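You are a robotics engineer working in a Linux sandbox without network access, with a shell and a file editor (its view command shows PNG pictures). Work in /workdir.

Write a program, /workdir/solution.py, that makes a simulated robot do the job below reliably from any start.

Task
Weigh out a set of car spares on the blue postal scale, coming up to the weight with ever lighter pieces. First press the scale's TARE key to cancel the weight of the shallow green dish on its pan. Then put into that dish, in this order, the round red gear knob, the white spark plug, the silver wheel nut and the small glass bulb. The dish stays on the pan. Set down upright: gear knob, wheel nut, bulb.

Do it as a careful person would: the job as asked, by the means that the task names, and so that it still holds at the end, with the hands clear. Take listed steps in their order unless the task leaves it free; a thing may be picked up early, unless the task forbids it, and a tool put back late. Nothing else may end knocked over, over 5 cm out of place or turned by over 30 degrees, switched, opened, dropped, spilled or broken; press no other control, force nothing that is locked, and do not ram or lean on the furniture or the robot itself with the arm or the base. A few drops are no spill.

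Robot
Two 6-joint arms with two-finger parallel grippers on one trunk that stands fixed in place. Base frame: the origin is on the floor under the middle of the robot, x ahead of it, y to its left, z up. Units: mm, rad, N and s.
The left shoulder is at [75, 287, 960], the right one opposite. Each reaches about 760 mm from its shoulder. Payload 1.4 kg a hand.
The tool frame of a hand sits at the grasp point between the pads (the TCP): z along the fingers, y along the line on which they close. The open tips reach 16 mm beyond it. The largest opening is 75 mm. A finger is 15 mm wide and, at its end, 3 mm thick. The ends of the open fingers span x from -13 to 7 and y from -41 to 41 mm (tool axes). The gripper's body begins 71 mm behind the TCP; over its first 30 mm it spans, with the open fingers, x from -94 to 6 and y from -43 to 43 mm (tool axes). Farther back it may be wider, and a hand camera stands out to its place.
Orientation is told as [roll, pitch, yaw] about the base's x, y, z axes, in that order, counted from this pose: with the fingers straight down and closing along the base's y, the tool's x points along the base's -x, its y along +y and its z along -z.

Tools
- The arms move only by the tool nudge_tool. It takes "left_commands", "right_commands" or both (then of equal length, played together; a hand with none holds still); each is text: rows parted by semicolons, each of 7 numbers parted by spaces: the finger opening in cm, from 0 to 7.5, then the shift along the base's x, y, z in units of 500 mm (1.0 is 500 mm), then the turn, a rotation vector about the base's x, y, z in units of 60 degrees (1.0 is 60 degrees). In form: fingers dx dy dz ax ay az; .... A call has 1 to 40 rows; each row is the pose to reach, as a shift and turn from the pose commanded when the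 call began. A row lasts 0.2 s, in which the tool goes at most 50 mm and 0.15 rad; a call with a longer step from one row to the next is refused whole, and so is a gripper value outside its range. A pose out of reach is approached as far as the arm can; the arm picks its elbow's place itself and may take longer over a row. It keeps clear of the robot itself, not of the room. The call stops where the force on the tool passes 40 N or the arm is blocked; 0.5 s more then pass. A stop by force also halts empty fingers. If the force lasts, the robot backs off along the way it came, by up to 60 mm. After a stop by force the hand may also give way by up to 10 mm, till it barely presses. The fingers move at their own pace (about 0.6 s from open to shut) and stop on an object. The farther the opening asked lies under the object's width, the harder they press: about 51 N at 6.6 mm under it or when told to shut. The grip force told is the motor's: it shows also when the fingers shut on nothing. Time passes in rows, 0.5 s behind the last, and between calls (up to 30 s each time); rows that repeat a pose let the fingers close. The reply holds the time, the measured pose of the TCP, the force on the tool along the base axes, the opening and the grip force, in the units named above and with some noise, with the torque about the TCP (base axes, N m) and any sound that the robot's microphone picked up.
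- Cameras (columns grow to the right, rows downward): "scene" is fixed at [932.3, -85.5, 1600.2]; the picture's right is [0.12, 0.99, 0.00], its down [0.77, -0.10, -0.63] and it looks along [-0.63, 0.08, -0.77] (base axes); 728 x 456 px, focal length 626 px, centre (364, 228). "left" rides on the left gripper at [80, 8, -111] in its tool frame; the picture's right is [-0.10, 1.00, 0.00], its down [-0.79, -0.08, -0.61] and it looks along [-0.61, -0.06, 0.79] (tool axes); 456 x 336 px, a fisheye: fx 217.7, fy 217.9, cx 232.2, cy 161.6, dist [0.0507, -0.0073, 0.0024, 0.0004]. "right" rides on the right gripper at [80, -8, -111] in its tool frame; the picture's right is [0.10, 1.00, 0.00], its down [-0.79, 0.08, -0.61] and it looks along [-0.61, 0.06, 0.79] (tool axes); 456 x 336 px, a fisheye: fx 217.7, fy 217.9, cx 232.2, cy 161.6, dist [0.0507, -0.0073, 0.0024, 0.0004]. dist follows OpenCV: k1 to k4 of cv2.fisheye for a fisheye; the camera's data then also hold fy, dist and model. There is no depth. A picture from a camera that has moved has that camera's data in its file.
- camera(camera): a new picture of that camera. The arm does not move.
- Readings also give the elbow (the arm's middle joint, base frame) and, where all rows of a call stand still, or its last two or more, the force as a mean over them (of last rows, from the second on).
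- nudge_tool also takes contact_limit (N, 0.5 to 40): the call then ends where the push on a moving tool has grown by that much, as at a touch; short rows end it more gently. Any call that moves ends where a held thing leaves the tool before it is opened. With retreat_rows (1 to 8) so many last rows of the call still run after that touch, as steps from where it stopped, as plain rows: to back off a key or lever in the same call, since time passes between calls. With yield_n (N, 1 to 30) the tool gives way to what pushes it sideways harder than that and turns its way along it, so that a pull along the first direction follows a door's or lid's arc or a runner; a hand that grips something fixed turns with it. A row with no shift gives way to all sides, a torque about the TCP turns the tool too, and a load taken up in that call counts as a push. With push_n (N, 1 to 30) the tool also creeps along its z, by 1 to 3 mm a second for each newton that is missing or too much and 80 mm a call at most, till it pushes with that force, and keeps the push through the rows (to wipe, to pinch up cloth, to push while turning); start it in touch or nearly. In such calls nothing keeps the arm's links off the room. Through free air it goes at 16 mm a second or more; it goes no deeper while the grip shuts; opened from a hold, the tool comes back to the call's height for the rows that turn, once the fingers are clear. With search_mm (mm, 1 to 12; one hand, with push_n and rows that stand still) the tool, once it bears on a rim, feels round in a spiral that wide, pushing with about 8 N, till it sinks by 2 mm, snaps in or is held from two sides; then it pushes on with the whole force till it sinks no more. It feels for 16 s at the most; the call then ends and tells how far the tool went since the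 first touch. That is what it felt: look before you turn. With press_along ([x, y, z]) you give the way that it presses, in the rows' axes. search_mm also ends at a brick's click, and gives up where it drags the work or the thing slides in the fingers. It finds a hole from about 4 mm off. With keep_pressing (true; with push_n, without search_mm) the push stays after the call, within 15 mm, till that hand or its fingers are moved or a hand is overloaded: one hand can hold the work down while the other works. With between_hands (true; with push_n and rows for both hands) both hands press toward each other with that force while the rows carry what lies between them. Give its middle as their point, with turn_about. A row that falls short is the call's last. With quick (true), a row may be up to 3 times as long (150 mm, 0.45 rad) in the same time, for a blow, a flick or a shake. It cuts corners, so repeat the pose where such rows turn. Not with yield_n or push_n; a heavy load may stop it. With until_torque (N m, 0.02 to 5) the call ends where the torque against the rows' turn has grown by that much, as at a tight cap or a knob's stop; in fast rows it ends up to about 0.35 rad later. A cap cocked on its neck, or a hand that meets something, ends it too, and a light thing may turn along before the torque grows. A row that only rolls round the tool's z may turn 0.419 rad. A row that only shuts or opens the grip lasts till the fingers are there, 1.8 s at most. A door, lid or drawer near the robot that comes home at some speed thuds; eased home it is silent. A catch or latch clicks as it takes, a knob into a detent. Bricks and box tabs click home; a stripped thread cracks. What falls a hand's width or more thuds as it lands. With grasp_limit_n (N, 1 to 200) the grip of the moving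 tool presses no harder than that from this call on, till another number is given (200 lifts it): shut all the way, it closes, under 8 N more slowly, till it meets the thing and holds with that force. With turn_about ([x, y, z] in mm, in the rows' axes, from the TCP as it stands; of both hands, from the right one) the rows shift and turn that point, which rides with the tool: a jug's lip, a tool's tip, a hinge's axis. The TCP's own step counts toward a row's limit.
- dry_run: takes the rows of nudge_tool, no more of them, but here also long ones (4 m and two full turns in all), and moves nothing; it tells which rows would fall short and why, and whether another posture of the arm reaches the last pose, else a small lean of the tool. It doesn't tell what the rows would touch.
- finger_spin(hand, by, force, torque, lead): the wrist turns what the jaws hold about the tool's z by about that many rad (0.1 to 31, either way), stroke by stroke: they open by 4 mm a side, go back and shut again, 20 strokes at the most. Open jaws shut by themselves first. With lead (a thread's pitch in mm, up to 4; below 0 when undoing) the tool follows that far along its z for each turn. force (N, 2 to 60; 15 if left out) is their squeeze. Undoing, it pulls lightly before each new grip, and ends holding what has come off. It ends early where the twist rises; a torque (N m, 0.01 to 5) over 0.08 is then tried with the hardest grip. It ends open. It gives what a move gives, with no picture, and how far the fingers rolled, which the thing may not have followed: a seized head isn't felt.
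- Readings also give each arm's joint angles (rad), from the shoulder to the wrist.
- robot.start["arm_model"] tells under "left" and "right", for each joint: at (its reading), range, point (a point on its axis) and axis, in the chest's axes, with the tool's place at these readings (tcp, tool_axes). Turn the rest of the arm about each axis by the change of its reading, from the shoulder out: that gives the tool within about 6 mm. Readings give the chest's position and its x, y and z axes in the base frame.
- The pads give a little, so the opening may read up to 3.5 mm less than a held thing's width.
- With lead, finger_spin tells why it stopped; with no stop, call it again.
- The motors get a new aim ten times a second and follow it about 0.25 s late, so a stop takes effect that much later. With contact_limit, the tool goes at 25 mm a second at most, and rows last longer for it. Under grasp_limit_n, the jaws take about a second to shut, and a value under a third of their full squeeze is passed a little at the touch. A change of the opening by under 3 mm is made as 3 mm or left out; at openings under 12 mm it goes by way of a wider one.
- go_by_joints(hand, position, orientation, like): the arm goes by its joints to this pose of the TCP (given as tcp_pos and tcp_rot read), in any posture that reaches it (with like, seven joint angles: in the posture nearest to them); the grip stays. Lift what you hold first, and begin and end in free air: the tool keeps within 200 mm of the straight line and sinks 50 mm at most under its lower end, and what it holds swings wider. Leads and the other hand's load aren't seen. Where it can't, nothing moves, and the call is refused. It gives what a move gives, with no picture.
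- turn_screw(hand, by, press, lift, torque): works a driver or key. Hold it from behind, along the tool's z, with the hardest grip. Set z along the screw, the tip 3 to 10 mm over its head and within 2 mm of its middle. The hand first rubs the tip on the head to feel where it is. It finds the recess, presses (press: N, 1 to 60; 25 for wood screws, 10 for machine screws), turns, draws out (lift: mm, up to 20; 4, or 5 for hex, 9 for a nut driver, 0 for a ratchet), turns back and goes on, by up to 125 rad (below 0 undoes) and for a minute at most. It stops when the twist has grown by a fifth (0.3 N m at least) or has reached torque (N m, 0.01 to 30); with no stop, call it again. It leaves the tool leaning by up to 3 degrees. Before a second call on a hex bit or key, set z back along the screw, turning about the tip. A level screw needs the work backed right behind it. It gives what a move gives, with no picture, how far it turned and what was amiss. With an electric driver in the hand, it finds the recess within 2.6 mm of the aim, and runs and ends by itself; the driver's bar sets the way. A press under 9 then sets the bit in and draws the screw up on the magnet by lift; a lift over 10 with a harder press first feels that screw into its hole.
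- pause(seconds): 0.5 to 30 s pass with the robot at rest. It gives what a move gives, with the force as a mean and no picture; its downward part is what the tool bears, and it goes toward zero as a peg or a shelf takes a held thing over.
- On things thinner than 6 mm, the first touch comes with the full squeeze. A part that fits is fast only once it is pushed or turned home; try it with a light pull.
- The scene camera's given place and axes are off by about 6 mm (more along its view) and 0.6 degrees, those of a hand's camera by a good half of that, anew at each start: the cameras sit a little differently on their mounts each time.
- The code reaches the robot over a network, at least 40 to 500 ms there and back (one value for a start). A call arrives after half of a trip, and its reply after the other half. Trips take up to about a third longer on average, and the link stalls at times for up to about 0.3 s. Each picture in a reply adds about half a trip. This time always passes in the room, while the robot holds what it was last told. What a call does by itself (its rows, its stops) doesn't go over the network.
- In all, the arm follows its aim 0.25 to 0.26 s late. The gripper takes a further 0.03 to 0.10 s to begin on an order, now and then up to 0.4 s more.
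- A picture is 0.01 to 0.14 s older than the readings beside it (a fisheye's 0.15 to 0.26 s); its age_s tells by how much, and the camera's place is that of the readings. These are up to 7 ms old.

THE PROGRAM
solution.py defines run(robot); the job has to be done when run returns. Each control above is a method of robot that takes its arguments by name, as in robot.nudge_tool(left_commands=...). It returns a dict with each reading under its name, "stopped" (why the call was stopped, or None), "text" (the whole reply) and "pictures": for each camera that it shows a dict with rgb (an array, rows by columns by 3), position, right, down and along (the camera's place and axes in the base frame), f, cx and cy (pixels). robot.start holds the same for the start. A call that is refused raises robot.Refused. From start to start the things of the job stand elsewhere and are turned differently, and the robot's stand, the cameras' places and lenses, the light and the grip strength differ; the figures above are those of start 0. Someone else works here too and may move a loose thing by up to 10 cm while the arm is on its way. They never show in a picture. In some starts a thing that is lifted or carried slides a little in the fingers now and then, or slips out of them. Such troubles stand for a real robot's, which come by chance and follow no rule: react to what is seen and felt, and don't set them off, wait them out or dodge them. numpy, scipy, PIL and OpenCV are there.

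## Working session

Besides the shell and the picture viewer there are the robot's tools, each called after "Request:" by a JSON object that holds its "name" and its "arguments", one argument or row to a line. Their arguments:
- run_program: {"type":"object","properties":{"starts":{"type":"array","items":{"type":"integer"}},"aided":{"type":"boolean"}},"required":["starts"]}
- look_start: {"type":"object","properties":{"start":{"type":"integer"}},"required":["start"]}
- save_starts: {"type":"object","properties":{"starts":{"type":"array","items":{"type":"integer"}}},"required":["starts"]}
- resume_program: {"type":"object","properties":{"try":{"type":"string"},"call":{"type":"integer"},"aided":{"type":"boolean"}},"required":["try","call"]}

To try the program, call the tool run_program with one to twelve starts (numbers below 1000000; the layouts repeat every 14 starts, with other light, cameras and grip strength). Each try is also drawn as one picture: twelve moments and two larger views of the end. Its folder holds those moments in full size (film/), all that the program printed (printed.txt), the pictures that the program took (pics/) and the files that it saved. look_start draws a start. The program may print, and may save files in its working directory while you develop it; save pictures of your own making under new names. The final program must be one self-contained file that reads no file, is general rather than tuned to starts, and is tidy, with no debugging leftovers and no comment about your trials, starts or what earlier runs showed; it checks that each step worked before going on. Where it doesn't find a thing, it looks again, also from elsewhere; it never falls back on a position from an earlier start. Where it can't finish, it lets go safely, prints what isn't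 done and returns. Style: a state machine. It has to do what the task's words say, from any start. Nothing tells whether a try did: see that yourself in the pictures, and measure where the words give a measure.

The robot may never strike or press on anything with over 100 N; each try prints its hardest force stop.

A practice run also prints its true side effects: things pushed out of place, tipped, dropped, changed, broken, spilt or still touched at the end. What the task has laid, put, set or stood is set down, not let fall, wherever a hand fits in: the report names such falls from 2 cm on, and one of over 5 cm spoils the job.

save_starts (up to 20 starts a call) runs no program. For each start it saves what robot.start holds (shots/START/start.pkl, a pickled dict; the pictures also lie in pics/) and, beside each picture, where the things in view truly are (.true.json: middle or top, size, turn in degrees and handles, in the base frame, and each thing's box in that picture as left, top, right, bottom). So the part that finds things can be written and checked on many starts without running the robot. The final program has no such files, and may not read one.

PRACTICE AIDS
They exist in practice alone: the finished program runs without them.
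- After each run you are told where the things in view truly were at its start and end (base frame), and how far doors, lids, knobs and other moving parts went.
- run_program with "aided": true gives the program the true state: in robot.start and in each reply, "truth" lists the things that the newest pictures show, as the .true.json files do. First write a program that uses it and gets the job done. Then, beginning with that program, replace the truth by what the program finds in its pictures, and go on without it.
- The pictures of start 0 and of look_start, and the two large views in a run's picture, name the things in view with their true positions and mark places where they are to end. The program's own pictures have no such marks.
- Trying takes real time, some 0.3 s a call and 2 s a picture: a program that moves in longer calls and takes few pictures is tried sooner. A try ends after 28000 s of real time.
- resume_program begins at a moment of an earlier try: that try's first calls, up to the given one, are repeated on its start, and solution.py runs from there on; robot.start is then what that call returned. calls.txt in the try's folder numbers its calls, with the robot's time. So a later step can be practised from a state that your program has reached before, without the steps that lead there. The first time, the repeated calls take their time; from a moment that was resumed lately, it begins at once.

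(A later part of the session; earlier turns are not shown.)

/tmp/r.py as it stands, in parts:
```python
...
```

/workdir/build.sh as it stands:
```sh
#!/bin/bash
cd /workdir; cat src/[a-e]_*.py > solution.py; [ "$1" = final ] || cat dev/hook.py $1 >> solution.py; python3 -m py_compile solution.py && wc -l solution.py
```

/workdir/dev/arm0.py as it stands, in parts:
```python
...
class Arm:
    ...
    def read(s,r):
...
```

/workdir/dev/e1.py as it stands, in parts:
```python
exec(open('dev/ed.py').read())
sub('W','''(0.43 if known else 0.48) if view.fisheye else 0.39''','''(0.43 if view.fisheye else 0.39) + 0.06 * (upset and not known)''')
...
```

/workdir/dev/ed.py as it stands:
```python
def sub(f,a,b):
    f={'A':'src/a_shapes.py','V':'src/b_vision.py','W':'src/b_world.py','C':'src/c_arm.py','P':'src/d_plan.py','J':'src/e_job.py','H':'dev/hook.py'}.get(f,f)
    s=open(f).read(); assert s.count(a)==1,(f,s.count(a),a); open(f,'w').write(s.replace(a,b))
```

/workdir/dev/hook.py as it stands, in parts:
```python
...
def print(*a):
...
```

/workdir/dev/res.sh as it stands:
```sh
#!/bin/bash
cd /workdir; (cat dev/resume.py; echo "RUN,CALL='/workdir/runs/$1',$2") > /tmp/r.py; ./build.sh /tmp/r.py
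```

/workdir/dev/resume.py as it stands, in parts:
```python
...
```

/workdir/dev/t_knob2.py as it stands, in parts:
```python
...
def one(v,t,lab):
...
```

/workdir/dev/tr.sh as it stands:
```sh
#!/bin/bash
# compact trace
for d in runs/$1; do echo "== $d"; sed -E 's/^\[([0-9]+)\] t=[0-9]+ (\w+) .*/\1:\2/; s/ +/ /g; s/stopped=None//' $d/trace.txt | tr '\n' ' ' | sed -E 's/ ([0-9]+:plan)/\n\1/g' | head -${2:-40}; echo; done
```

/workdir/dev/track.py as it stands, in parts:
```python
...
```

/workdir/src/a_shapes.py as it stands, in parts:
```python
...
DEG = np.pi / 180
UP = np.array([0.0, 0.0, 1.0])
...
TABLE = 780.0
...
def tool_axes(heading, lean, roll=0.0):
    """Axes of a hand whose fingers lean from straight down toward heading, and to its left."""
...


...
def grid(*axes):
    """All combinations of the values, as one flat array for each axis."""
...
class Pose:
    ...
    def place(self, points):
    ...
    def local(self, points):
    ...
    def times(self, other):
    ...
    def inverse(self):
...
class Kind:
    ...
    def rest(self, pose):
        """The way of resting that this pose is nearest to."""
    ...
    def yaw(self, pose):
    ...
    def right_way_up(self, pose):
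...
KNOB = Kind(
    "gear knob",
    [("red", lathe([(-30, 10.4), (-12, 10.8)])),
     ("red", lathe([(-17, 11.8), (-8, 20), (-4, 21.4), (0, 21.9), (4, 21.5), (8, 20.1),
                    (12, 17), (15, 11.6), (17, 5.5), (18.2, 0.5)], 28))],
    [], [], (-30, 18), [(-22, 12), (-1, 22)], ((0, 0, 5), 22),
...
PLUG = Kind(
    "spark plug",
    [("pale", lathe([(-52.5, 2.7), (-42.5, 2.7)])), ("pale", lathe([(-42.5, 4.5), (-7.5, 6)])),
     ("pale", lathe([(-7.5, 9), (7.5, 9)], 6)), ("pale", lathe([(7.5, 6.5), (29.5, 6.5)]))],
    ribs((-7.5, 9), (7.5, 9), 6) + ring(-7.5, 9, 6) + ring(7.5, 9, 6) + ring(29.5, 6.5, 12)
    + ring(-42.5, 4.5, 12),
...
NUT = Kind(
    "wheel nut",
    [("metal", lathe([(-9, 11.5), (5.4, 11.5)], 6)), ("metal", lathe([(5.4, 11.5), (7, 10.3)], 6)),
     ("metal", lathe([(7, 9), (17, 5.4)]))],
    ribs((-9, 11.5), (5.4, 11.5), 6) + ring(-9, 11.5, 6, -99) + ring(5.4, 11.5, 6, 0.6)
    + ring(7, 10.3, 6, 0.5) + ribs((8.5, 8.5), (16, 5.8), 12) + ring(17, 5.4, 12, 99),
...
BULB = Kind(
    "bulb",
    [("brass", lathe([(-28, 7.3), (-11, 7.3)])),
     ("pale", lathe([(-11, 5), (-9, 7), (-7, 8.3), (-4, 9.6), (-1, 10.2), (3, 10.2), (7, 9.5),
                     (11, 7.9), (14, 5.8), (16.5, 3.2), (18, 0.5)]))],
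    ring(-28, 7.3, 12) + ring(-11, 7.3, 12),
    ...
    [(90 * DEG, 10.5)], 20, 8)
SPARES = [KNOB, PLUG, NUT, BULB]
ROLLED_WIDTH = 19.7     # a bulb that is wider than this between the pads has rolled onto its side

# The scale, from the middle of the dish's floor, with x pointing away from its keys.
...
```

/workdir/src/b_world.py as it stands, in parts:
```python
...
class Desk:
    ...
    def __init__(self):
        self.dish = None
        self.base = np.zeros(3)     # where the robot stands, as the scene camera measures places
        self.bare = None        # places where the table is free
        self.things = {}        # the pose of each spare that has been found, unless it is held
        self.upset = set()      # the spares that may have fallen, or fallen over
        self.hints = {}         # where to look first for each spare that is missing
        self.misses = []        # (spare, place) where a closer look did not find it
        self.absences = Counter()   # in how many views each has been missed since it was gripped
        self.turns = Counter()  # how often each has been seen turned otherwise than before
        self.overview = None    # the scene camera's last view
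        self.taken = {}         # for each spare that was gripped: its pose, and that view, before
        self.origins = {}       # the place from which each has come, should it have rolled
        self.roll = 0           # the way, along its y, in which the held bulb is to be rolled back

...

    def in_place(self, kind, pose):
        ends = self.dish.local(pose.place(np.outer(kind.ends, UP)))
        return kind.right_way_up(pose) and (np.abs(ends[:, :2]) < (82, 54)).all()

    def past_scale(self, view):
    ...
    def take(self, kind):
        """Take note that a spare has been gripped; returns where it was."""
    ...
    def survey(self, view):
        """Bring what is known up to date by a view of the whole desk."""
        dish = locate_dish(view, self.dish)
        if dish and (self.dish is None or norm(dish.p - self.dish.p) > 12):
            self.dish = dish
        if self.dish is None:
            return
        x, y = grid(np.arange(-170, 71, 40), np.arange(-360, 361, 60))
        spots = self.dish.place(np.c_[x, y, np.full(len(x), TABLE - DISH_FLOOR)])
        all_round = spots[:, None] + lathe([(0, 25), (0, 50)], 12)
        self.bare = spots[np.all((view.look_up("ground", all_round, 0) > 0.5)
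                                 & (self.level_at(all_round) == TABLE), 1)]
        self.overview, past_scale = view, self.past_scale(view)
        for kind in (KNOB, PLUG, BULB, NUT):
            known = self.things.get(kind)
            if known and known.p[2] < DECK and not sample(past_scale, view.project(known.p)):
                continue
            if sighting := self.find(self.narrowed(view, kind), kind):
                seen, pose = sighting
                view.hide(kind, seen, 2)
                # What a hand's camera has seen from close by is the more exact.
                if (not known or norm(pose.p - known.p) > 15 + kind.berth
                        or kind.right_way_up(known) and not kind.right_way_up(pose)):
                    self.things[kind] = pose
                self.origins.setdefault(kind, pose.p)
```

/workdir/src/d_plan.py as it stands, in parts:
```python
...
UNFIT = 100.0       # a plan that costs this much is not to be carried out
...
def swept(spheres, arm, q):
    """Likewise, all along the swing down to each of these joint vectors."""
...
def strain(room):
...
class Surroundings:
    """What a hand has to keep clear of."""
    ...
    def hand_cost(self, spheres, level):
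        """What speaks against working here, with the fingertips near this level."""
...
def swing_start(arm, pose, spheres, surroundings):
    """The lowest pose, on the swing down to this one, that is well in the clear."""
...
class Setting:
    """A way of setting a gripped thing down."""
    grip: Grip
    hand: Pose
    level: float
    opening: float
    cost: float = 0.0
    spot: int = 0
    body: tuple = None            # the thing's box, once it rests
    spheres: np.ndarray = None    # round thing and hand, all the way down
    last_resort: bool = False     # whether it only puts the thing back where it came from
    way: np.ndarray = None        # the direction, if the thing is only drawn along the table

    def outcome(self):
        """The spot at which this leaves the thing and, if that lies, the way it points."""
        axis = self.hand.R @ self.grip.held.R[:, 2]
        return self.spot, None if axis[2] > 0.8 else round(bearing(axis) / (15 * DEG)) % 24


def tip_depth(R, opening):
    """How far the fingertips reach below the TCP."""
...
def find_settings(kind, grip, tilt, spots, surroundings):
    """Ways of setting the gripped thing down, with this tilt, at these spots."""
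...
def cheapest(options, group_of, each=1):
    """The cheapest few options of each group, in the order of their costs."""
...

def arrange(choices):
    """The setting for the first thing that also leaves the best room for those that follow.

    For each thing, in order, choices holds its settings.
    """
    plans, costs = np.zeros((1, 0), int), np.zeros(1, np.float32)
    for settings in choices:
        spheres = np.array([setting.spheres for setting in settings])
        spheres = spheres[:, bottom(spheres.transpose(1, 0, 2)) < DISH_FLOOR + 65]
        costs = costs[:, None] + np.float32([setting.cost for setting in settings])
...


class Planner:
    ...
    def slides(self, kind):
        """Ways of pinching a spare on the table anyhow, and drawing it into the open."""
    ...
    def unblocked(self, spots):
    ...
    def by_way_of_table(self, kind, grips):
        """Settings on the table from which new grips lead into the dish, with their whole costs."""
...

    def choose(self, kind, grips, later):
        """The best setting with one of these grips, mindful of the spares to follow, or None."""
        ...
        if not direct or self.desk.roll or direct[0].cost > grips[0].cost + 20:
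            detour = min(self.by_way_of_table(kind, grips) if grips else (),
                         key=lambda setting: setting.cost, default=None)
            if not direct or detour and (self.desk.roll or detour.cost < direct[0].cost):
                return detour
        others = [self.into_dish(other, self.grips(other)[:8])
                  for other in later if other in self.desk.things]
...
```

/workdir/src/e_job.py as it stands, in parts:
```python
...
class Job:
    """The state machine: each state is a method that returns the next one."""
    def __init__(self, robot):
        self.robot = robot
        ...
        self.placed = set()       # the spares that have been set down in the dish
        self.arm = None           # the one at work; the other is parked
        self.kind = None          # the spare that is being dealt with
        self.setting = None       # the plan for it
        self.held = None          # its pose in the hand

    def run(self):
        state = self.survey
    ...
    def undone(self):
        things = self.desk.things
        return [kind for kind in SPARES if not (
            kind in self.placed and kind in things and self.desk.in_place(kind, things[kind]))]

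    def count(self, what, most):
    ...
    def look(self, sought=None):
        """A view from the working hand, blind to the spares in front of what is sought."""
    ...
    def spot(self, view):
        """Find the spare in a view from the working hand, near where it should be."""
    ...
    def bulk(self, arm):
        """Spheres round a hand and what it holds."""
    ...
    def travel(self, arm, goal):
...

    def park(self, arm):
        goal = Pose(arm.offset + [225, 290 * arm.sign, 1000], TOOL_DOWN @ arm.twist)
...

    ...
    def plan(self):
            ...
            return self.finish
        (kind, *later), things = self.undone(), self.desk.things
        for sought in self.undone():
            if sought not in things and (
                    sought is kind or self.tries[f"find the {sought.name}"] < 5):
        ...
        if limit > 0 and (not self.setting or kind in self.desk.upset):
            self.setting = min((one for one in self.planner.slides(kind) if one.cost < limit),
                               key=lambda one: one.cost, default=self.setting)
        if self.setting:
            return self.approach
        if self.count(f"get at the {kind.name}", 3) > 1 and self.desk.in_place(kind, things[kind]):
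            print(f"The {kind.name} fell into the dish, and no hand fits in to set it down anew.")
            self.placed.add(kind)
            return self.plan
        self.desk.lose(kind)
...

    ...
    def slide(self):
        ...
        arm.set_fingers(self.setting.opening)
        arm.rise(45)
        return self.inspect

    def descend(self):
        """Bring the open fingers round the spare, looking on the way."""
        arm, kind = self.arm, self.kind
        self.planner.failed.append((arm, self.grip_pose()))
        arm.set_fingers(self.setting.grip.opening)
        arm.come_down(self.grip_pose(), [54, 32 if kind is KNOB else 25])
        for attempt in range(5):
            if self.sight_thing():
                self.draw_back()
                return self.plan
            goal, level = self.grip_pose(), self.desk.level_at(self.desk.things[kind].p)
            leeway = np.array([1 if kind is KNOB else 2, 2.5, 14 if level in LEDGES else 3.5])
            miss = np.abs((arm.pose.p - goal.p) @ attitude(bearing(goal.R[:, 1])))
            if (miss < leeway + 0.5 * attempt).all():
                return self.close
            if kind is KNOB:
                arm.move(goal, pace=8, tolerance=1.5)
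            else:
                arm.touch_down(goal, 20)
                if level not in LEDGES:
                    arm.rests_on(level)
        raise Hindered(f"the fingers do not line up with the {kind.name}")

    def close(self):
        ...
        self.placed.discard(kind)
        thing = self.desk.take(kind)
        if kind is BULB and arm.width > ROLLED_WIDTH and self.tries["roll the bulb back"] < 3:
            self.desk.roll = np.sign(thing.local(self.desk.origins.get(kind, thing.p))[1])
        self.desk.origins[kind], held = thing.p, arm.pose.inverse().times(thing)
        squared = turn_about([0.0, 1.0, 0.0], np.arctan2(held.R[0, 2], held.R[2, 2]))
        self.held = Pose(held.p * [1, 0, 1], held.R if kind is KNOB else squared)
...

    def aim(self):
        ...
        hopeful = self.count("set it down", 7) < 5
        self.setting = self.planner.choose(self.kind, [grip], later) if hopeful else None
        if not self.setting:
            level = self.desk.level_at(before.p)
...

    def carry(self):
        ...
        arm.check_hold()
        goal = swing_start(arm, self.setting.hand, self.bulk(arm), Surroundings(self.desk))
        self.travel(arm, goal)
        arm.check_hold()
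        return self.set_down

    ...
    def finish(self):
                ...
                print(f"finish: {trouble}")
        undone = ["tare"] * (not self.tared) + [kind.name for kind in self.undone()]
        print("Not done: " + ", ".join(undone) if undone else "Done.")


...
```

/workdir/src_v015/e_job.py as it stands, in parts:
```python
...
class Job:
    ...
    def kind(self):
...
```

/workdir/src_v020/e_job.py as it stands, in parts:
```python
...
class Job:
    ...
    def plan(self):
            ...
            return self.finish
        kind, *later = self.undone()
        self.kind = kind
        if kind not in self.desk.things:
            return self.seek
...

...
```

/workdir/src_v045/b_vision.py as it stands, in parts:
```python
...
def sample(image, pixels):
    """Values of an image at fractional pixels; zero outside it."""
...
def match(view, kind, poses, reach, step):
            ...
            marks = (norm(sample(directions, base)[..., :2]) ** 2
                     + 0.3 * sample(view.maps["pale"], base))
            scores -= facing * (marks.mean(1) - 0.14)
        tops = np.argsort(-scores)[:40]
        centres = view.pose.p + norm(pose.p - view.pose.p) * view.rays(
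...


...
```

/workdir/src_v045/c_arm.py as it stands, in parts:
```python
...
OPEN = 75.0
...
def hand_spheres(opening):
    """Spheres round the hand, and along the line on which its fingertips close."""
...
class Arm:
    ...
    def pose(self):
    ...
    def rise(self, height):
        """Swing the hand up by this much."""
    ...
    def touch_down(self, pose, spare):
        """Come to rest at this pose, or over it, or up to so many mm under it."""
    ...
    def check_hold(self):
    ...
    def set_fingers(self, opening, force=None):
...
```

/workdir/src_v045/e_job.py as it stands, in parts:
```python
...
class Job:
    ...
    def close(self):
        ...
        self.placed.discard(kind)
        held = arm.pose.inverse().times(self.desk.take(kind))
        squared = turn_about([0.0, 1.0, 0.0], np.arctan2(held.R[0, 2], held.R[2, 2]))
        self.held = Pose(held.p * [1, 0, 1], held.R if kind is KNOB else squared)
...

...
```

View /workdir/pics/m.png

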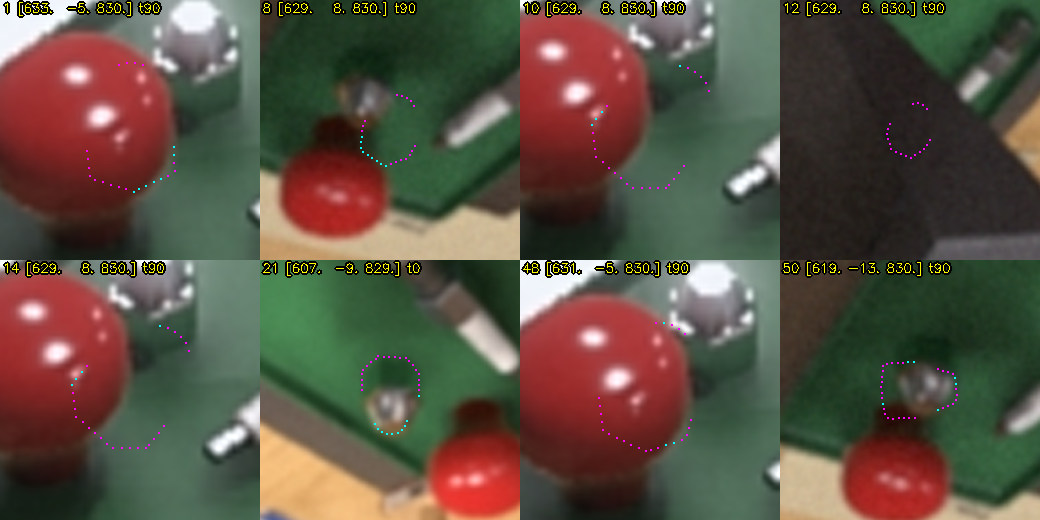

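```bash
cd /workdir && cp src_v045/* src/ && python3 - <<'E'
exec(open('dev/ed.py').read())
sub('V','''                     + 0.3 * sample(view.maps["pale"], base))
            scores -= facing * (marks.mean(1) - 0.14)
''','''                     + 0.3 * sample(view.maps["pale"], base) - 0.14)
            scores -= facing * np.mean(marks * sample(view.free, base), 1)
''')
sub('A','''SPARES = [KNOB, PLUG, NUT, BULB]
''','''SPARES = [KNOB, PLUG, NUT, BULB]
ROLLED_WIDTH = 19.7     # a bulb that is wider than this between the pads has rolled onto its side
''')
sub('W','''        self.taken = {}         # for each spare that was gripped: its pose, and that view, before
''','''        self.taken = {}         # for each spare that was gripped: its pose, and that view, before
        self.origins = {}       # the place from which each has come, should it have rolled
''')
sub('W','''                    self.things[kind] = pose
''','''                    self.things[kind] = pose
                self.origins.setdefault(kind, pose.p)
''')
sub('W','''    def in_place(self, kind, pose):
        ends = self.dish.local(pose.place(np.outer(kind.ends, UP)))
        return kind.right_way_up(pose) and (np.abs(ends[:, :2]) < (82, 54)).all()
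''','''    def in_dish(self, kind):
        ends = self.dish.local(self.things[kind].place(np.outer(kind.ends, UP)))
        return (np.abs(ends[:, :2]) < (82, 54)).all()

    def in_place(self, kind):
        return kind in self.things and self.in_dish(kind) and kind.right_way_up(self.things[kind])
''')
sub('P','''    way: np.ndarray = None        # the direction, if the thing is only drawn along the table
''','''    way: np.ndarray = None        # the direction, if the thing is only drawn along the table
    rolling: list = None          # the hand's first and last pose, if it then rolls the thing over
''')
sub('P','''    def choose(self, kind, grips, later):''','''    def rollings(self, grip, sense):
        """Settings on the table at which the bulb can be taken by its ends and rolled over."""
        arm, surroundings = grip.arm, Surroundings(self.desk, BULB)
        firsts = find_settings(BULB, grip, 90 * DEG, self.unblocked(self.desk.bare), surroundings)
        side, lean, swing = grid((-1, 1), (0, 6, 12), (36, -36))
        for first in cheapest(firsts, Setting.outcome)[:80]:
            bulb = first.body[0]
            R = tool_axes(BULB.yaw(bulb) + side * 90 * DEG, (lean + swing * side * sense) * DEG)
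            p = bulb.p - R @ [-1, 0, 10]
            p[:, 2] = TABLE + tip_depth(R, 0) + 1
            q, room = arm.inverse(p, R)
            costs = strain(room) + surroundings.hand_cost(swept(hand_spheres(OPEN), arm, q), TABLE)
            best = 2 * np.argmin(costs[::2] + costs[1::2]) + np.arange(2)
            yield replace(first, cost=first.cost + costs[best].sum(),
                          rolling=[Pose(p[k], R[k]) for k in best])

    def choose(self, kind, grips, later):''')
sub('P','''def arrange(choices):''','''def best_of(options, limit=UNFIT):
    """The cheapest option, if it costs less than the limit."""
    return min((option for option in options if option.cost < limit),
               key=lambda option: option.cost, default=None)


def arrange(choices):''')
sub('P','''            detour = min(self.by_way_of_table(kind, grips) if grips else (),
                         key=lambda setting: setting.cost, default=None)
            if not direct or detour and detour.cost < direct[0].cost:
                return detour
''','''            detour = best_of(self.by_way_of_table(kind, grips) if grips else (),
                             direct[0].cost if direct else np.inf)
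            if detour or not direct:
                return detour
''')
sub('J','''            self.setting = min((one for one in self.planner.slides(kind) if one.cost < limit),
                               key=lambda one: one.cost, default=self.setting)
''','''            self.setting = best_of(self.planner.slides(kind), limit) or self.setting
''')
sub('J','''        self.arm = None           # the one''','''        self.stranded = set()     # those that have fallen in it, where no hand can get at them
        self.arm = None           # the one''')
sub('J','''        self.held = None          # its pose in the hand
''','''        self.held = None          # its pose in the hand
        self.roll = 0             # the sense, along its y, in which it has to be rolled back
''')
sub('J','''        things = self.desk.things
        return [kind for kind in SPARES if not (
            kind in self.placed and kind in things and self.desk.in_place(kind, things[kind]))]
''','''        return [kind for kind in SPARES if kind not in self.stranded
                and not (kind in self.placed and self.desk.in_place(kind))]
''')
sub('J','''        (kind, *later), things = self.undone(), self.desk.things
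        for sought in self.undone():
            if sought not in things and (''','''        kind, *later = self.undone()
        for sought in self.undone():
            if sought not in self.desk.things and (''')
sub('J','''        if self.count(f"get at the {kind.name}", 3) > 1 and self.desk.in_place(kind, things[kind]):
            print(f"The {kind.name} fell into the dish, and no hand fits in to set it down anew.")
            self.placed.add(kind)
''','''        if self.count(f"get at the {kind.name}", 4) > 2 and self.desk.in_dish(kind):
            print(f"The {kind.name} has fallen in the dish, and no hand fits in to set it anew.")
            self.stranded.add(kind)
''')
sub('J','''        held = arm.pose.inverse().times(self.desk.take(kind))
        squared''','''        thing = self.desk.take(kind)
        rolled = kind is BULB and arm.width > ROLLED_WIDTH and self.tries["roll it back"] < 3
        self.roll = rolled * np.sign(thing.local(self.desk.origins.get(kind, thing.p))[1])
        self.desk.origins[kind], held = thing.p, arm.pose.inverse().times(thing)
        squared''')
sub('J','''        self.setting = self.planner.choose(self.kind, [grip], later) if hopeful else None
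''','''        self.setting = hopeful and (self.roll and best_of(self.planner.rollings(grip, self.roll))
                                    or self.planner.choose(self.kind, [grip], later))
''')
sub('J','''        goal = swing_start(arm, self.setting.hand, self.bulk(arm), Surroundings(self.desk))
        self.travel(arm, goal)
''','''        self.poise(self.setting.hand)
''')
sub('J','''    def park(self, arm):''','''    def poise(self, pose):
        arm = self.arm
        self.travel(arm, swing_start(arm, pose, self.bulk(arm), Surroundings(self.desk)))

    def park(self, arm):''')
sub('J','''        arm.rise(45)
        return self.inspect

    def inspect(self):
        """See from close by how the spare has come to rest."""
        self.desk.things[self.kind] = self.spot(self.look(self.kind))[1]
''','''        arm.rise(45)
        return self.roll_back if setting.rolling else self.inspect

    def roll_back(self):
        """Take the bulb by its ends and turn it right way up; the next grip tells if it is."""
        arm, (first, last) = self.arm, self.setting.rolling
        self.tries["roll it back"] += 1
        self.desk.origins[BULB] = self.desk.things[BULB].place([0, 100 * self.roll, 0])
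        arm.opening = OPEN
        self.poise(first)
        arm.touch_down(first, 20)
        arm.set_fingers(0.0, BULB.force)
        arm.rise(20)
        arm.check_hold()
        self.poise(last)
        arm.touch_down(last, 20)
        arm.set_fingers(OPEN)
        arm.rise(45)
        return self.inspect

    def inspect(self):
        """See from close by how the spare has come to rest."""
        self.desk.things[self.kind] = self.spot(self.look(self.kind))[1]
        if self.desk.in_place(self.kind):
            self.desk.upset.discard(self.kind)
''')
sub('J','''        undone = ["tare"] * (not self.tared) + [kind.name for kind in self.undone()]
''','''        undone = ["tare"] * (not self.tared)
        undone += [kind.name for kind in [*self.stranded, *self.undone()]]
''')
E
grep -n "in_place" src/*.py dev/*.py | cut -c1-140; dev/res.sh 046_start341 173
```

```text
src/b_world.py:40:    def in_place(self, kind):
src/e_job.py:50:                and not (kind in self.placed and self.desk.in_place(kind))]
src/e_job.py:404:        if self.desk.in_place(self.kind):
2149 solution.py
```

Request:
{"name": "resume_program", "arguments": {
  "try": "046_start341",
  "call": 173,
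  "aided": true
}}

```text
start 341: the program ran to its end; ended at 649 s after 76 calls; force stops 0; side effects: none; picture: runs/048_start341/film.png
truly, at the start (base frame, mm): postal scale tare key middle [492.0, -54.0, 809.0], slid to -0.0 (shut 0.0, open 3.0); gear knob middle [640.0, -182.0, 804.0], turned -45.0 degrees; coin dish top [601.0, 11.0, 819.0], turned 5.0 degrees; spark plug middle [534.0, -292.0, 789.0], turned -154.0 degrees; wheel nut middle [521.0, 242.0, 793.0], turned -18.0 degrees; tail lamp bulb middle [548.0, 168.0, 790.0], turned -127.0 degrees; postal scale middle [573.0, 9.0, 798.0], turned -85.0 degrees; coin dish middle [601.0, 11.0, 822.0], turned 5.0 degrees
truly, at the end (base frame, mm): postal scale tare key middle [492.0, -54.0, 809.0], slid to -0.0 (shut 0.0, open 3.0); gear knob middle [650.0, 3.0, 844.0], turned -30.0 degrees; coin dish top [601.0, 11.0, 819.0], turned 5.0 degrees; spark plug middle [584.0, 34.0, 829.0], turned -89.0 degrees; wheel nut middle [606.0, -12.0, 833.0], turned -99.0 degrees; tail lamp bulb middle [557.0, -11.0, 830.0], turned -135.0 degrees
truly, parts that move: postal scale tare key slides from 0 (shut) to 3 (open) mm: -0 at the start, -0 to -0 on the way, -0 at the end; postage meter print key slides from 0 (shut) to 3 (open) mm: -0 at the start, -0 to -0 on the way, -0 at the end
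Done.
```

```bash
cd /workdir && dev/tr.sh 048_start341 | cut -c1-420; python3 dev/track.py '048*341' bulb | cut -c14-90 | sed -n '8,26p'; cat dev/drop.py
```

```text
== runs/048_start341
0:survey fit 0.74 fit 0.7 fit 0.75 fit 0.33
1:plan  l h-60 l30 o50 [537. 147. 790.]>h-45 l30 c3/6 at [-45. -18. 10.] 1:approach dish 0.72 dish 0.75
6:plan  l h-60 l30 o50 [537. 147. 790.]>h-45 l30 c3/7 at [-45. -18. 10.] 6:approach fit 0.8 8:descend fit 0.82 rest [0.3 0.3 1.8] fit 0.68 17:close width 20.9 18:aim  l >h-15 l30 c3/9 at [-90. 240. -30.] 18:carry 20:set_down rest [-1.1 -0. -0.1] 29:roll_back rest [ 2.6 -1.2 3.2] width 45.7 rest [ 3.5 -0.8 13.1] 45:inspect fit 0.67 46:survey fit 0.75 fit 0.69 fit 0.57 fit 0.33
48:plan  l h-23 l30 o50 [497. 240. 790.]>h-45 l30 c2/6 at [-45. -18. 10.] 48:approach fit 0.82 50:descend fit 0.78 rest [ 1.1 -1.4 0.7] fit 0.64 58:close width 17.8 59:aim  l >h-45 l30 c2/6 at [-45. -18. 10.] 59:carry 61:set_down dish 0.91 dish 0.84 rest [ 2.8 -3.6 3.2] 73:inspect fit 0.78 74:survey fit 0.74 fit 0.68 fit 0.63 fit 0.32
76:plan 76:finish Done. 
) 23 set_down bulb tail lamp bulb ((491.0, 242.0, 801.0), -11.0) [18.0, 46.0,
) 24 set_down bulb tail lamp bulb ((489.0, 242.0, 802.0), -13.0) [18.0, 46.0,
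) 25 set_down bulb tail lamp bulb ((484.0, 242.0, 789.0), -53.0) [18.0, 46.0,
) 26 set_down bulb tail lamp bulb ((484.0, 242.0, 789.0), -105.0) [18.0, 46.0
) 27 set_down bulb tail lamp bulb ((484.0, 243.0, 789.0), -125.0) [18.0, 46.0
) 28 set_down bulb tail lamp bulb ((484.0, 243.0, 789.0), 153.0) [18.0, 46.0,
) 36 roll_back bulb tail lamp bulb ((490.0, 242.0, 789.0), -9.0) [18.0, 46.0,
) 37 roll_back bulb tail lamp bulb ((497.0, 240.0, 808.0), -17.0) [18.0, 46.0
) 38 roll_back bulb tail lamp bulb ((503.0, 243.0, 828.0), -103.0) [18.0, 46.
) 39 roll_back bulb tail lamp bulb ((495.0, 245.0, 794.0), -104.0) [18.0, 46.
) 40 roll_back bulb tail lamp bulb ((492.0, 243.0, 794.0), -104.0) [18.0, 46.
) 41 roll_back bulb tail lamp bulb ((491.0, 243.0, 793.0), -104.0) [18.0, 46.
) 42 roll_back bulb tail lamp bulb ((490.0, 243.0, 793.0), -104.0) [18.0, 46.
) 43 roll_back bulb tail lamp bulb ((490.0, 242.0, 793.0), -104.0) [18.0, 46.
) 44 roll_back bulb tail lamp bulb ((489.0, 242.0, 790.0), -104.0) [18.0, 46.
) 59 close bulb tail lamp bulb ((488.0, 239.0, 791.0), -105.0) [18.0, 46.0, 2
) 60 carry bulb tail lamp bulb ((495.0, 238.0, 810.0), -105.0) [18.0, 46.0, 2
) 61 carry bulb tail lamp bulb ((562.0, -11.0, 875.0), -135.0) [18.0, 46.0, 2
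) 63 set_down bulb tail lamp bulb ((559.0, -9.0, 834.0), -134.0) [18.0, 46.0,
# ---- emulated slips, to exercise the recovery
_get=_Spy.__getattr__
def _get2(s,n):
    f=_get(s,n)
    if n!='nudge_tool': return f
    def g(**kw):
        d=s.__dict__
        if 'rng' not in d:
            d['rng']=np.random.default_rng(int(s.start['pictures']['scene']['rgb'].sum())); d['left']={k.name:int(d['rng'].integers(3,12 if k is KNOB else 17)) for k in SPARES}
        st=[l[1] for l in s.log if l[0]=='state'][-1]
        if st['name']!='carry' or st['kind'] not in d['left']: return f(**kw)
        key=next(k for k in kw if 'commands' in k); rows=[r.split() for r in kw[key].split(';')]; k=d['left'][st['kind']]
        if k>len(rows): d['left'][st['kind']]-=len(rows); return f(**kw)
        del d['left'][st['kind']]; rows=rows[:k]+[list(rows[min(k,len(rows)-1)])]
        for r in rows[-2:]: r[0]='%.2f'%((s.job.arm.width+9)/10)
        f(**{key:';'.join(' '.join(r) for r in rows)})
        r=dict(f(**{key:'0 0 0 0 0 0 0;0 0 0 0 0 0 0'})); r['stopped']='test drop at z %.0f'%r[key[:-9]+'_tcp_pos'][2]; return r
    return g
_Spy.__getattr__=_get2
```

```bash
cd /workdir && (cat dev/drop.py; cat <<'E'
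_i0=Job.__init__
def _i1(self,robot):
    _i0(self,robot); self.tared=True; self.stranded={KNOB,PLUG,NUT}
Job.__init__=_i1
E
) > dev/drop4.py && ./build.sh dev/drop4.py
```

```text
2155 solution.py
```

Request:
{"name": "run_program", "arguments": {
  "starts": [342,343,344,345,346,347,348,349],
  "aided": true
}}

```text
start 342: the program ran to its end; ended at 265 s after 115 calls; force stops 0; side effects: none; picture: runs/049_start342/film.png
truly, at the start (base frame, mm): postal scale tare key middle [402.0, -47.0, 809.0], slid to -0.0 (shut 0.0, open 3.0); gear knob middle [453.0, -233.0, 804.0], turned -2.0 degrees; coin dish top [511.0, 18.0, 819.0], turned 5.0 degrees; spark plug middle [555.0, -200.0, 789.0], turned 170.0 degrees; wheel nut middle [430.0, 162.0, 793.0], turned 72.0 degrees; tail lamp bulb middle [394.0, 325.0, 790.0], turned -15.0 degrees; postal scale middle [484.0, 15.0, 798.0], turned -85.0 degrees; coin dish middle [511.0, 18.0, 822.0], turned 5.0 degrees; rubber stamp middle [665.0, -80.0, 819.0], turned -85.0 degrees; envelope middle [674.0, 111.0, 782.0], turned -83.0 degrees
truly, at the end (base frame, mm): postal scale tare key middle [402.0, -47.0, 809.0], slid to -0.0 (shut 0.0, open 3.0); gear knob middle [453.0, -233.0, 804.0], turned -2.0 degrees; coin dish top [511.0, 18.0, 819.0], turned 5.0 degrees; spark plug middle [555.0, -200.0, 789.0], turned 170.0 degrees; wheel nut middle [430.0, 162.0, 793.0], turned 72.0 degrees; tail lamp bulb middle [473.0, 21.0, 830.0], turned 60.0 degrees; postal scale middle [484.0, 15.0, 798.0], turned -85.0 degrees; coin dish middle [511.0, 18.0, 822.0], turned 5.0 degrees
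truly, parts that move: postal scale tare key slides from 0 (shut) to 3 (open) mm: -0 at the start, -0 to -0 on the way, -0 at the end
carry: test drop at z 839
Not done: gear knob, spark plug, wheel nut

start 343: the program ran to its end; ended at 258 s after 107 calls; force stops 0; side effects: none; picture: runs/049_start343/film.png
truly, at the start (base frame, mm): postal scale tare key middle [441.0, -77.0, 809.0], slid to -0.0 (shut 0.0, open 3.0); gear knob middle [412.0, -175.0, 804.0], turned -161.0 degrees; coin dish top [560.0, -33.0, 819.0], turned -6.0 degrees; spark plug middle [474.0, -318.0, 789.0], turned 101.0 degrees; wheel nut middle [540.0, 139.0, 793.0], turned -98.0 degrees; tail lamp bulb middle [511.0, 195.0, 790.0], turned 174.0 degrees; postal scale middle [533.0, -31.0, 798.0], turned -96.0 degrees; coin dish middle [560.0, -33.0, 822.0], turned -6.0 degrees; rubber stamp middle [693.0, -157.0, 819.0], turned -96.0 degrees
truly, at the end (base frame, mm): postal scale tare key middle [441.0, -77.0, 809.0], slid to -0.0 (shut 0.0, open 3.0); gear knob middle [412.0, -175.0, 804.0], turned -161.0 degrees; coin dish top [560.0, -33.0, 819.0], turned -6.0 degrees; spark plug middle [474.0, -318.0, 789.0], turned 101.0 degrees; wheel nut middle [540.0, 139.0, 793.0], turned -98.0 degrees; tail lamp bulb middle [522.0, -12.0, 830.0], turned 60.0 degrees
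truly, parts that move: postal scale tare key slides from 0 (shut) to 3 (open) mm: -0 at the start, -0 to -0 on the way, -0 at the end
carry: test drop at z 851
roll_back: the left hand came down on something
Not done: gear knob, spark plug, wheel nut

start 344: the program ran to its end; ended at 123 s after 63 calls; force stops 0; side effects: none; picture: runs/049_start344/film.png
truly, at the start (base frame, mm): postal scale tare key middle [436.0, -41.0, 809.0], slid to -0.0 (shut 0.0, open 3.0); gear knob middle [444.0, -183.0, 804.0], turned -167.0 degrees; coin dish top [546.0, 23.0, 819.0], turned 4.0 degrees; spark plug middle [560.0, -107.0, 789.0], turned -87.0 degrees; wheel nut middle [385.0, 236.0, 793.0], turned -11.0 degrees; tail lamp bulb middle [606.0, 176.0, 790.0], turned -129.0 degrees; postal scale middle [518.0, 21.0, 798.0], turned -86.0 degrees; coin dish middle [546.0, 23.0, 822.0], turned 4.0 degrees
truly, at the end (base frame, mm): postal scale tare key middle [436.0, -41.0, 809.0], slid to -0.0 (shut 0.0, open 3.0); gear knob middle [444.0, -183.0, 804.0], turned -167.0 degrees; coin dish top [546.0, 23.0, 819.0], turned 4.0 degrees; spark plug middle [560.0, -107.0, 789.0], turned -87.0 degrees; wheel nut middle [385.0, 236.0, 793.0], turned -11.0 degrees; tail lamp bulb middle [534.0, 26.0, 830.0], turned -119.0 degrees; postal scale middle [518.0, 21.0, 798.0], turned -86.0 degrees
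truly, parts that move: postal scale tare key slides from 0 (shut) to 3 (open) mm: -0 at the start, -0 to -0 on the way, -0 at the end; postage meter print key slides from 0 (shut) to 3 (open) mm: -0 at the start, -0 to -0 on the way, -0 at the end; postage meter rate key slides from 0 (shut) to 3 (open) mm: -0 at the start, -0 to -0 on the way, -0 at the end
carry: test drop at z 820
Not done: gear knob, spark plug, wheel nut

start 345: the program ran to its end; ended at 142 s after 56 calls; force stops 0; side effects: none; picture: runs/049_start345/film.png
truly, at the start (base frame, mm): postal scale tare key middle [410.0, -53.0, 809.0], slid to -0.0 (shut 0.0, open 3.0); gear knob middle [382.0, -218.0, 804.0], turned 88.0 degrees; coin dish top [521.0, 8.0, 819.0], turned 3.0 degrees; spark plug middle [535.0, -325.0, 789.0], turned -80.0 degrees; wheel nut middle [407.0, 171.0, 793.0], turned -90.0 degrees; tail lamp bulb middle [419.0, 302.0, 790.0], turned 169.0 degrees; postal scale middle [493.0, 6.0, 798.0], turned -87.0 degrees; coin dish middle [521.0, 8.0, 822.0], turned 3.0 degrees; rubber stamp middle [672.0, -94.0, 819.0], turned -87.0 degrees; envelope middle [686.0, 97.0, 782.0], turned -85.0 degrees
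truly, at the end (base frame, mm): postal scale tare key middle [410.0, -53.0, 809.0], slid to -0.0 (shut 0.0, open 3.0); gear knob middle [382.0, -218.0, 804.0], turned 88.0 degrees; coin dish top [521.0, 8.0, 819.0], turned 3.0 degrees; spark plug middle [535.0, -325.0, 789.0], turned -80.0 degrees; wheel nut middle [407.0, 171.0, 793.0], turned -90.0 degrees; tail lamp bulb middle [495.0, 10.0, 830.0], turned 59.0 degrees; postal scale middle [493.0, 6.0, 798.0], turned -87.0 degrees; coin dish middle [521.0, 8.0, 822.0], turned 3.0 degrees
truly, parts that move: postal scale tare key slides from 0 (shut) to 3 (open) mm: -0 at the start, -0 to -0 on the way, -0 at the end; postage meter print key slides from 0 (shut) to 3 (open) mm: -0 at the start, -0 to -0 on the way, -0 at the end
carry: test drop at z 847
Not done: gear knob, spark plug, wheel nut

start 346: the program ran to its end; ended at 117 s after 51 calls; force stops 0; side effects: none; picture: runs/049_start346/film.png
truly, at the start (base frame, mm): postal scale tare key middle [420.0, -87.0, 809.0], slid to -0.0 (shut 0.0, open 3.0); gear knob middle [530.0, -215.0, 804.0], turned -160.0 degrees; coin dish top [537.0, -40.0, 819.0], turned -4.0 degrees; spark plug middle [437.0, -321.0, 789.0], turned 50.0 degrees; wheel nut middle [408.0, 201.0, 793.0], turned -65.0 degrees; tail lamp bulb middle [532.0, 122.0, 790.0], turned 120.0 degrees; postal scale middle [510.0, -38.0, 798.0], turned -94.0 degrees; coin dish middle [537.0, -40.0, 822.0], turned -4.0 degrees; rubber stamp middle [674.0, -160.0, 819.0], turned -94.0 degrees
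truly, at the end (base frame, mm): postal scale tare key middle [420.0, -87.0, 808.0], slid to -0.0 (shut 0.0, open 3.0); gear knob middle [530.0, -215.0, 804.0], turned -160.0 degrees; coin dish top [538.0, -42.0, 819.0], turned -3.0 degrees; spark plug middle [437.0, -321.0, 789.0], turned 50.0 degrees; wheel nut middle [408.0, 201.0, 793.0], turned -65.0 degrees; tail lamp bulb middle [508.0, -29.0, 830.0], turned 60.0 degrees; postal scale middle [510.0, -38.0, 798.0], turned -94.0 degrees; coin dish middle [538.0, -42.0, 822.0], turned -3.0 degrees
truly, parts that move: postal scale tare key slides from 0 (shut) to 3 (open) mm: -0 at the start, -0 to -0 on the way, -0 at the end; postage meter print key slides from 0 (shut) to 3 (open) mm: -0 at the start, -0 to -0 on the way, -0 at the end
carry: test drop at z 870
Not done: gear knob, spark plug, wheel nut

start 347: the program ran to its end; ended at 124 s after 63 calls; force stops 0; side effects: none; picture: runs/049_start347/film.png
truly, at the start (base frame, mm): postal scale tare key middle [438.0, -24.0, 809.0], slid to -0.0 (shut 0.0, open 3.0); gear knob middle [412.0, -253.0, 804.0], turned 70.0 degrees; coin dish top [549.0, 36.0, 819.0], turned 3.0 degrees; spark plug middle [607.0, -190.0, 789.0], turned 49.0 degrees; wheel nut middle [428.0, 322.0, 793.0], turned 92.0 degrees; tail lamp bulb middle [592.0, 274.0, 790.0], turned -103.0 degrees; postal scale middle [522.0, 35.0, 798.0], turned -87.0 degrees; coin dish middle [549.0, 36.0, 822.0], turned 3.0 degrees
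truly, at the end (base frame, mm): postal scale tare key middle [438.0, -24.0, 809.0], slid to -0.0 (shut 0.0, open 3.0); gear knob middle [412.0, -253.0, 804.0], turned 70.0 degrees; coin dish top [549.0, 36.0, 819.0], turned 3.0 degrees; spark plug middle [607.0, -190.0, 789.0], turned 49.0 degrees; wheel nut middle [428.0, 322.0, 793.0], turned 92.0 degrees; tail lamp bulb middle [539.0, 51.0, 830.0], turned -121.0 degrees; postal scale middle [522.0, 35.0, 798.0], turned -87.0 degrees
truly, parts that move: postal scale tare key slides from 0 (shut) to 3 (open) mm: -0 at the start, -0 to -0 on the way, -0 at the end; postage meter print key slides from 0 (shut) to 3 (open) mm: -0 at the start, -0 to -0 on the way, -0 at the end; postage meter rate key slides from 0 (shut) to 3 (open) mm: -0 at the start, -0 to -0 on the way, -0 at the end
carry: test drop at z 834
Not done: gear knob, spark plug, wheel nut

start 348: the program ran to its end; ended at 111 s after 54 calls; force stops 0; side effects: none; picture: runs/049_start348/film.png
truly, at the start (base frame, mm): postal scale tare key middle [389.0, 158.0, 809.0], slid to -0.0 (shut 0.0, open 3.0); gear knob middle [461.0, 51.0, 804.0], turned 43.0 degrees; coin dish top [443.0, 273.0, 819.0], turned 39.0 degrees; spark plug middle [612.0, 126.0, 789.0], turned -27.0 degrees; wheel nut middle [217.0, 409.0, 793.0], turned 40.0 degrees; tail lamp bulb middle [233.0, 468.0, 790.0], turned -117.0 degrees; coin dish middle [443.0, 273.0, 822.0], turned 39.0 degrees; postal scale middle [421.0, 255.0, 798.0], turned -51.0 degrees; envelope middle [524.0, 442.0, 782.0], turned -49.0 degrees; envelope middle [359.0, 644.0, 782.0], turned -55.0 degrees; rubber stamp middle [624.0, 279.0, 819.0], turned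 -51.0 degrees
truly, at the end (base frame, mm): postal scale tare key middle [389.0, 158.0, 809.0], slid to -0.0 (shut 0.0, open 3.0); gear knob middle [461.0, 51.0, 804.0], turned 43.0 degrees; coin dish top [443.0, 273.0, 819.0], turned 39.0 degrees; spark plug middle [612.0, 126.0, 789.0], turned -27.0 degrees; wheel nut middle [217.0, 409.0, 793.0], turned 40.0 degrees; tail lamp bulb middle [406.0, 253.0, 830.0], turned -105.0 degrees; coin dish middle [443.0, 273.0, 822.0], turned 39.0 degrees; postal scale middle [421.0, 255.0, 798.0], turned -51.0 degrees; envelope middle [524.0, 442.0, 782.0], turned -49.0 degrees; envelope middle [359.0, 644.0, 782.0], turned -55.0 degrees; rubber stamp middle [624.0, 279.0, 819.0], turned -51.0 degrees
truly, parts that move: postal scale tare key slides from 0 (shut) to 3 (open) mm: -0 at the start, -0 to -0 on the way, -0 at the end; postage meter print key slides from 0 (shut) to 3 (open) mm: -0 at the start, -0 to -0 on the way, -0 at the end
carry: test drop at z 824
Not done: gear knob, spark plug, wheel nut

start 349: the program ran to its end; ended at 125 s after 60 calls; force stops 0; side effects: none; picture: runs/049_start349/film.png
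truly, at the start (base frame, mm): postal scale tare key middle [437.0, -99.0, 809.0], slid to -0.0 (shut 0.0, open 3.0); gear knob middle [396.0, -328.0, 804.0], turned 21.0 degrees; coin dish top [554.0, -49.0, 819.0], turned -2.0 degrees; spark plug middle [613.0, -364.0, 789.0], turned 17.0 degrees; wheel nut middle [548.0, 99.0, 793.0], turned -42.0 degrees; tail lamp bulb middle [625.0, 228.0, 790.0], turned -42.0 degrees; postal scale middle [526.0, -47.0, 798.0], turned -92.0 degrees; coin dish middle [554.0, -49.0, 822.0], turned -2.0 degrees; rubber stamp middle [694.0, -165.0, 819.0], turned -92.0 degrees
truly, at the end (base frame, mm): postal scale tare key middle [437.0, -99.0, 809.0], slid to -0.0 (shut 0.0, open 3.0); gear knob middle [396.0, -328.0, 804.0], turned 21.0 degrees; coin dish top [554.0, -49.0, 819.0], turned -2.0 degrees; spark plug middle [613.0, -364.0, 789.0], turned 17.0 degrees; wheel nut middle [548.0, 99.0, 793.0], turned -42.0 degrees; tail lamp bulb middle [515.0, -63.0, 830.0], turned -134.0 degrees; postal scale middle [526.0, -47.0, 798.0], turned -92.0 degrees; coin dish middle [554.0, -49.0, 822.0], turned -2.0 degrees
truly, parts that move: postal scale tare key slides from 0 (shut) to 3 (open) mm: -0 at the start, -0 to -0 on the way, -0 at the end; postage meter print key slides from 0 (shut) to 3 (open) mm: -0 at the start, -0 to -0 on the way, -0 at the end; postage meter rate key slides from 0 (shut) to 3 (open) mm: -0 at the start, -0 to -0 on the way, -0 at the end
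carry: test drop at z 834
Not done: gear knob, spark plug, wheel nut
```

```bash
cd /workdir && dev/tr.sh '049_start34[23]' | cut -c1-460; python3 dev/track.py '049*342' bulb | cut -c14-80 | head -6;  python3 dev/track.py '049*343' bulb | cut -c14-80 | head -6
```

```text
== runs/049_start342
0:survey fit 0.84 fit 0.64 fit 0.65 fit 0.43
1:plan  l h77 l15 o50 [399. 336. 790.]>h-30 l15 c2/2 at [-15. 12. 10.] 1:approach dish 0.87 dish 0.9
7:plan  l h77 l15 o50 [399. 336. 790.]>h-30 l15 c2/2 at [-25. -6. 11.] 7:approach fit 0.72 9:descend fit 0.73 rest [-1.1 -1.6 -2.5] fit 0.64 rest [3.5 0.5 1.4] fit 0.68 rest [ 0.8 -0.2 1. ] fit 0.69 30:close width 17.7 31:aim  l >h-30 l15 c2/2 at [-35. -6. 10.] 31:carry carry: test drop at z 839 34:recover 35:survey fit 0.83 fit 0.65 fit 0.61 fit 0.5
37:plan  l h-69 l7 o50 [486. 240. 790.]>h-30 l8 c1/1 at [-35. 18. 11.] 37:approach fit 0.66 39:descend fit 0.64 rest [2. 0.2 3.4] fit 0.69 rest [0.8 0.3 1.3] fit 0.69 52:close width 20.7 53:aim  l >h30 l8 c1/1 at [-90. 360. -30.] 53:carry 55:set_down rest [3.1 1. 0.2] 64:roll_back rest [-2.3 0.2 -0.9] width 45.8 rest [ 4.9 -0.3 7.8] 82:inspect fit 0.71 83:survey fit 0.83 fit 0.65 fit 0.57 fit 0.49
85:plan  l h28 l8 o50 [397. 375. 790.]>h-30 l8 c0/0 at [-45. 12. 11.] 85:approach fit 0.79 87:descend fit 0.68 rest [2.6 1.4 5.4] fit 0.67 rest [0.3 0. 1.3] fit 0.65 100:close width 17.7 101:aim  l >h-30 l7 c0/0 at [-45. 12. 10.] 101:carry 103:set_down dish 0.96 dish 0.97 rest [ 0. -0.3 2.4] 112:inspect fit 0.78 113:survey fit 0.83 fit 0.65 fit 0.59 fit 0.5
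115:plan 115:finish Not done: gear knob, spark plug, wheel nut 
== runs/049_start343
0:survey fit 0.68 fit 0.74 fit 0.6 fit 0.58
1:plan  l h68 l22 o50 [499. 200. 790.]>h-30 l23 c2/2 at [-35. -6. 11.] 1:approach dish 0.74 dish 0.74
7:plan  l h68 l30 o50 [499. 200. 790.]>h-30 l30 c4/4 at [-35. 12. 10.] 7:approach fit 0.59
9:plan  l h-97 l30 o50 [498. 200. 790.]>h-30 l30 c4/4 at [-25. 18. 10.] 9:approach fit 0.7 11:descend fit 0.7 rest [ 2.9 -0.5 0.9] fit 0.64 rest [-1.8 -0.9 1.4] fit 0.63 25:close width 17.6 26:aim  l >h-30 l30 c4/4 at [-25. 12. 10.] 26:carry carry: test drop at z 851 29:recover 30:survey fit 0.66 fit 0.75 fit 0.48 fit 0.55
32:plan  l h74 l22 o50 [505. 191. 790.]>h-30 l23 c5/6 at [-45. 12. 11.] 32:approach fit 0.59 34:descend fit 0.57 rest [-1.2 0.9 -1.6] fit 0.52 46:close width 20.6 47:aim  l >h0 l23 c5/10 at [-90. 360. -30.] 47:carry 49:set_down rest [ 1.1 1. -0. ] 57:roll_back rest [-1. 1.9 -1.3] width 46.2 roll_back: the left hand came down on something 66:recover 68:survey fit 0.68 fit 0.75 fit 0.56 fit 0.56
70:plan  l h-0 l23 o50 [493. 341. 790.]>h-30 l23 c1/1 at [-45. 18. 11.] 70:approach fit 0.76 72:descend fit 0.69 rest [3.2 0.3 5.5] fit 0.59 rest [1. 1.9 2.5] fit 0.62 88:close width 17.6 89:aim  l >h-30 l23 c1/1 at [-45. 18. 10.] 89:carry 91:set_down dish 0.88 dish 0.91 rest [-0.9 2. -0.1] 104:inspect fit 0.76 105:survey fit 0.66 fit 0.75 fit 0.73 fit 0.56
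107:plan 107:finish Not done: gear knob, spark plug, wheel nut 
 0  tail lamp bulb ((394.0, 325.0, 790.0), -15.0) [18.0, 46.0, 21.0
) 31 close bulb tail lamp bulb ((391.0, 326.0, 791.0), -12.0) [18.0
) 32 carry bulb tail lamp bulb ((399.0, 326.0, 809.0), -12.0) [18.0
) 33 carry bulb tail lamp bulb ((484.0, 231.0, 789.0), -163.0) [18.
) 53 close bulb tail lamp bulb ((483.0, 231.0, 789.0), -111.0) [18.
) 54 carry bulb tail lamp bulb ((490.0, 229.0, 811.0), -11.0) [18.0
 0  tail lamp bulb ((511.0, 195.0, 790.0), 174.0) [18.0, 46.0, 21.0
) 26 close bulb tail lamp bulb ((505.0, 196.0, 791.0), 173.0) [18.0
) 27 carry bulb tail lamp bulb ((513.0, 195.0, 813.0), 173.0) [18.0
) 28 carry bulb tail lamp bulb ((514.0, 191.0, 789.0), 170.0) [18.0
) 47 close bulb tail lamp bulb ((508.0, 192.0, 789.0), 178.0) [18.0
) 48 carry bulb tail lamp bulb ((513.0, 190.0, 806.0), 169.0) [18.0
```

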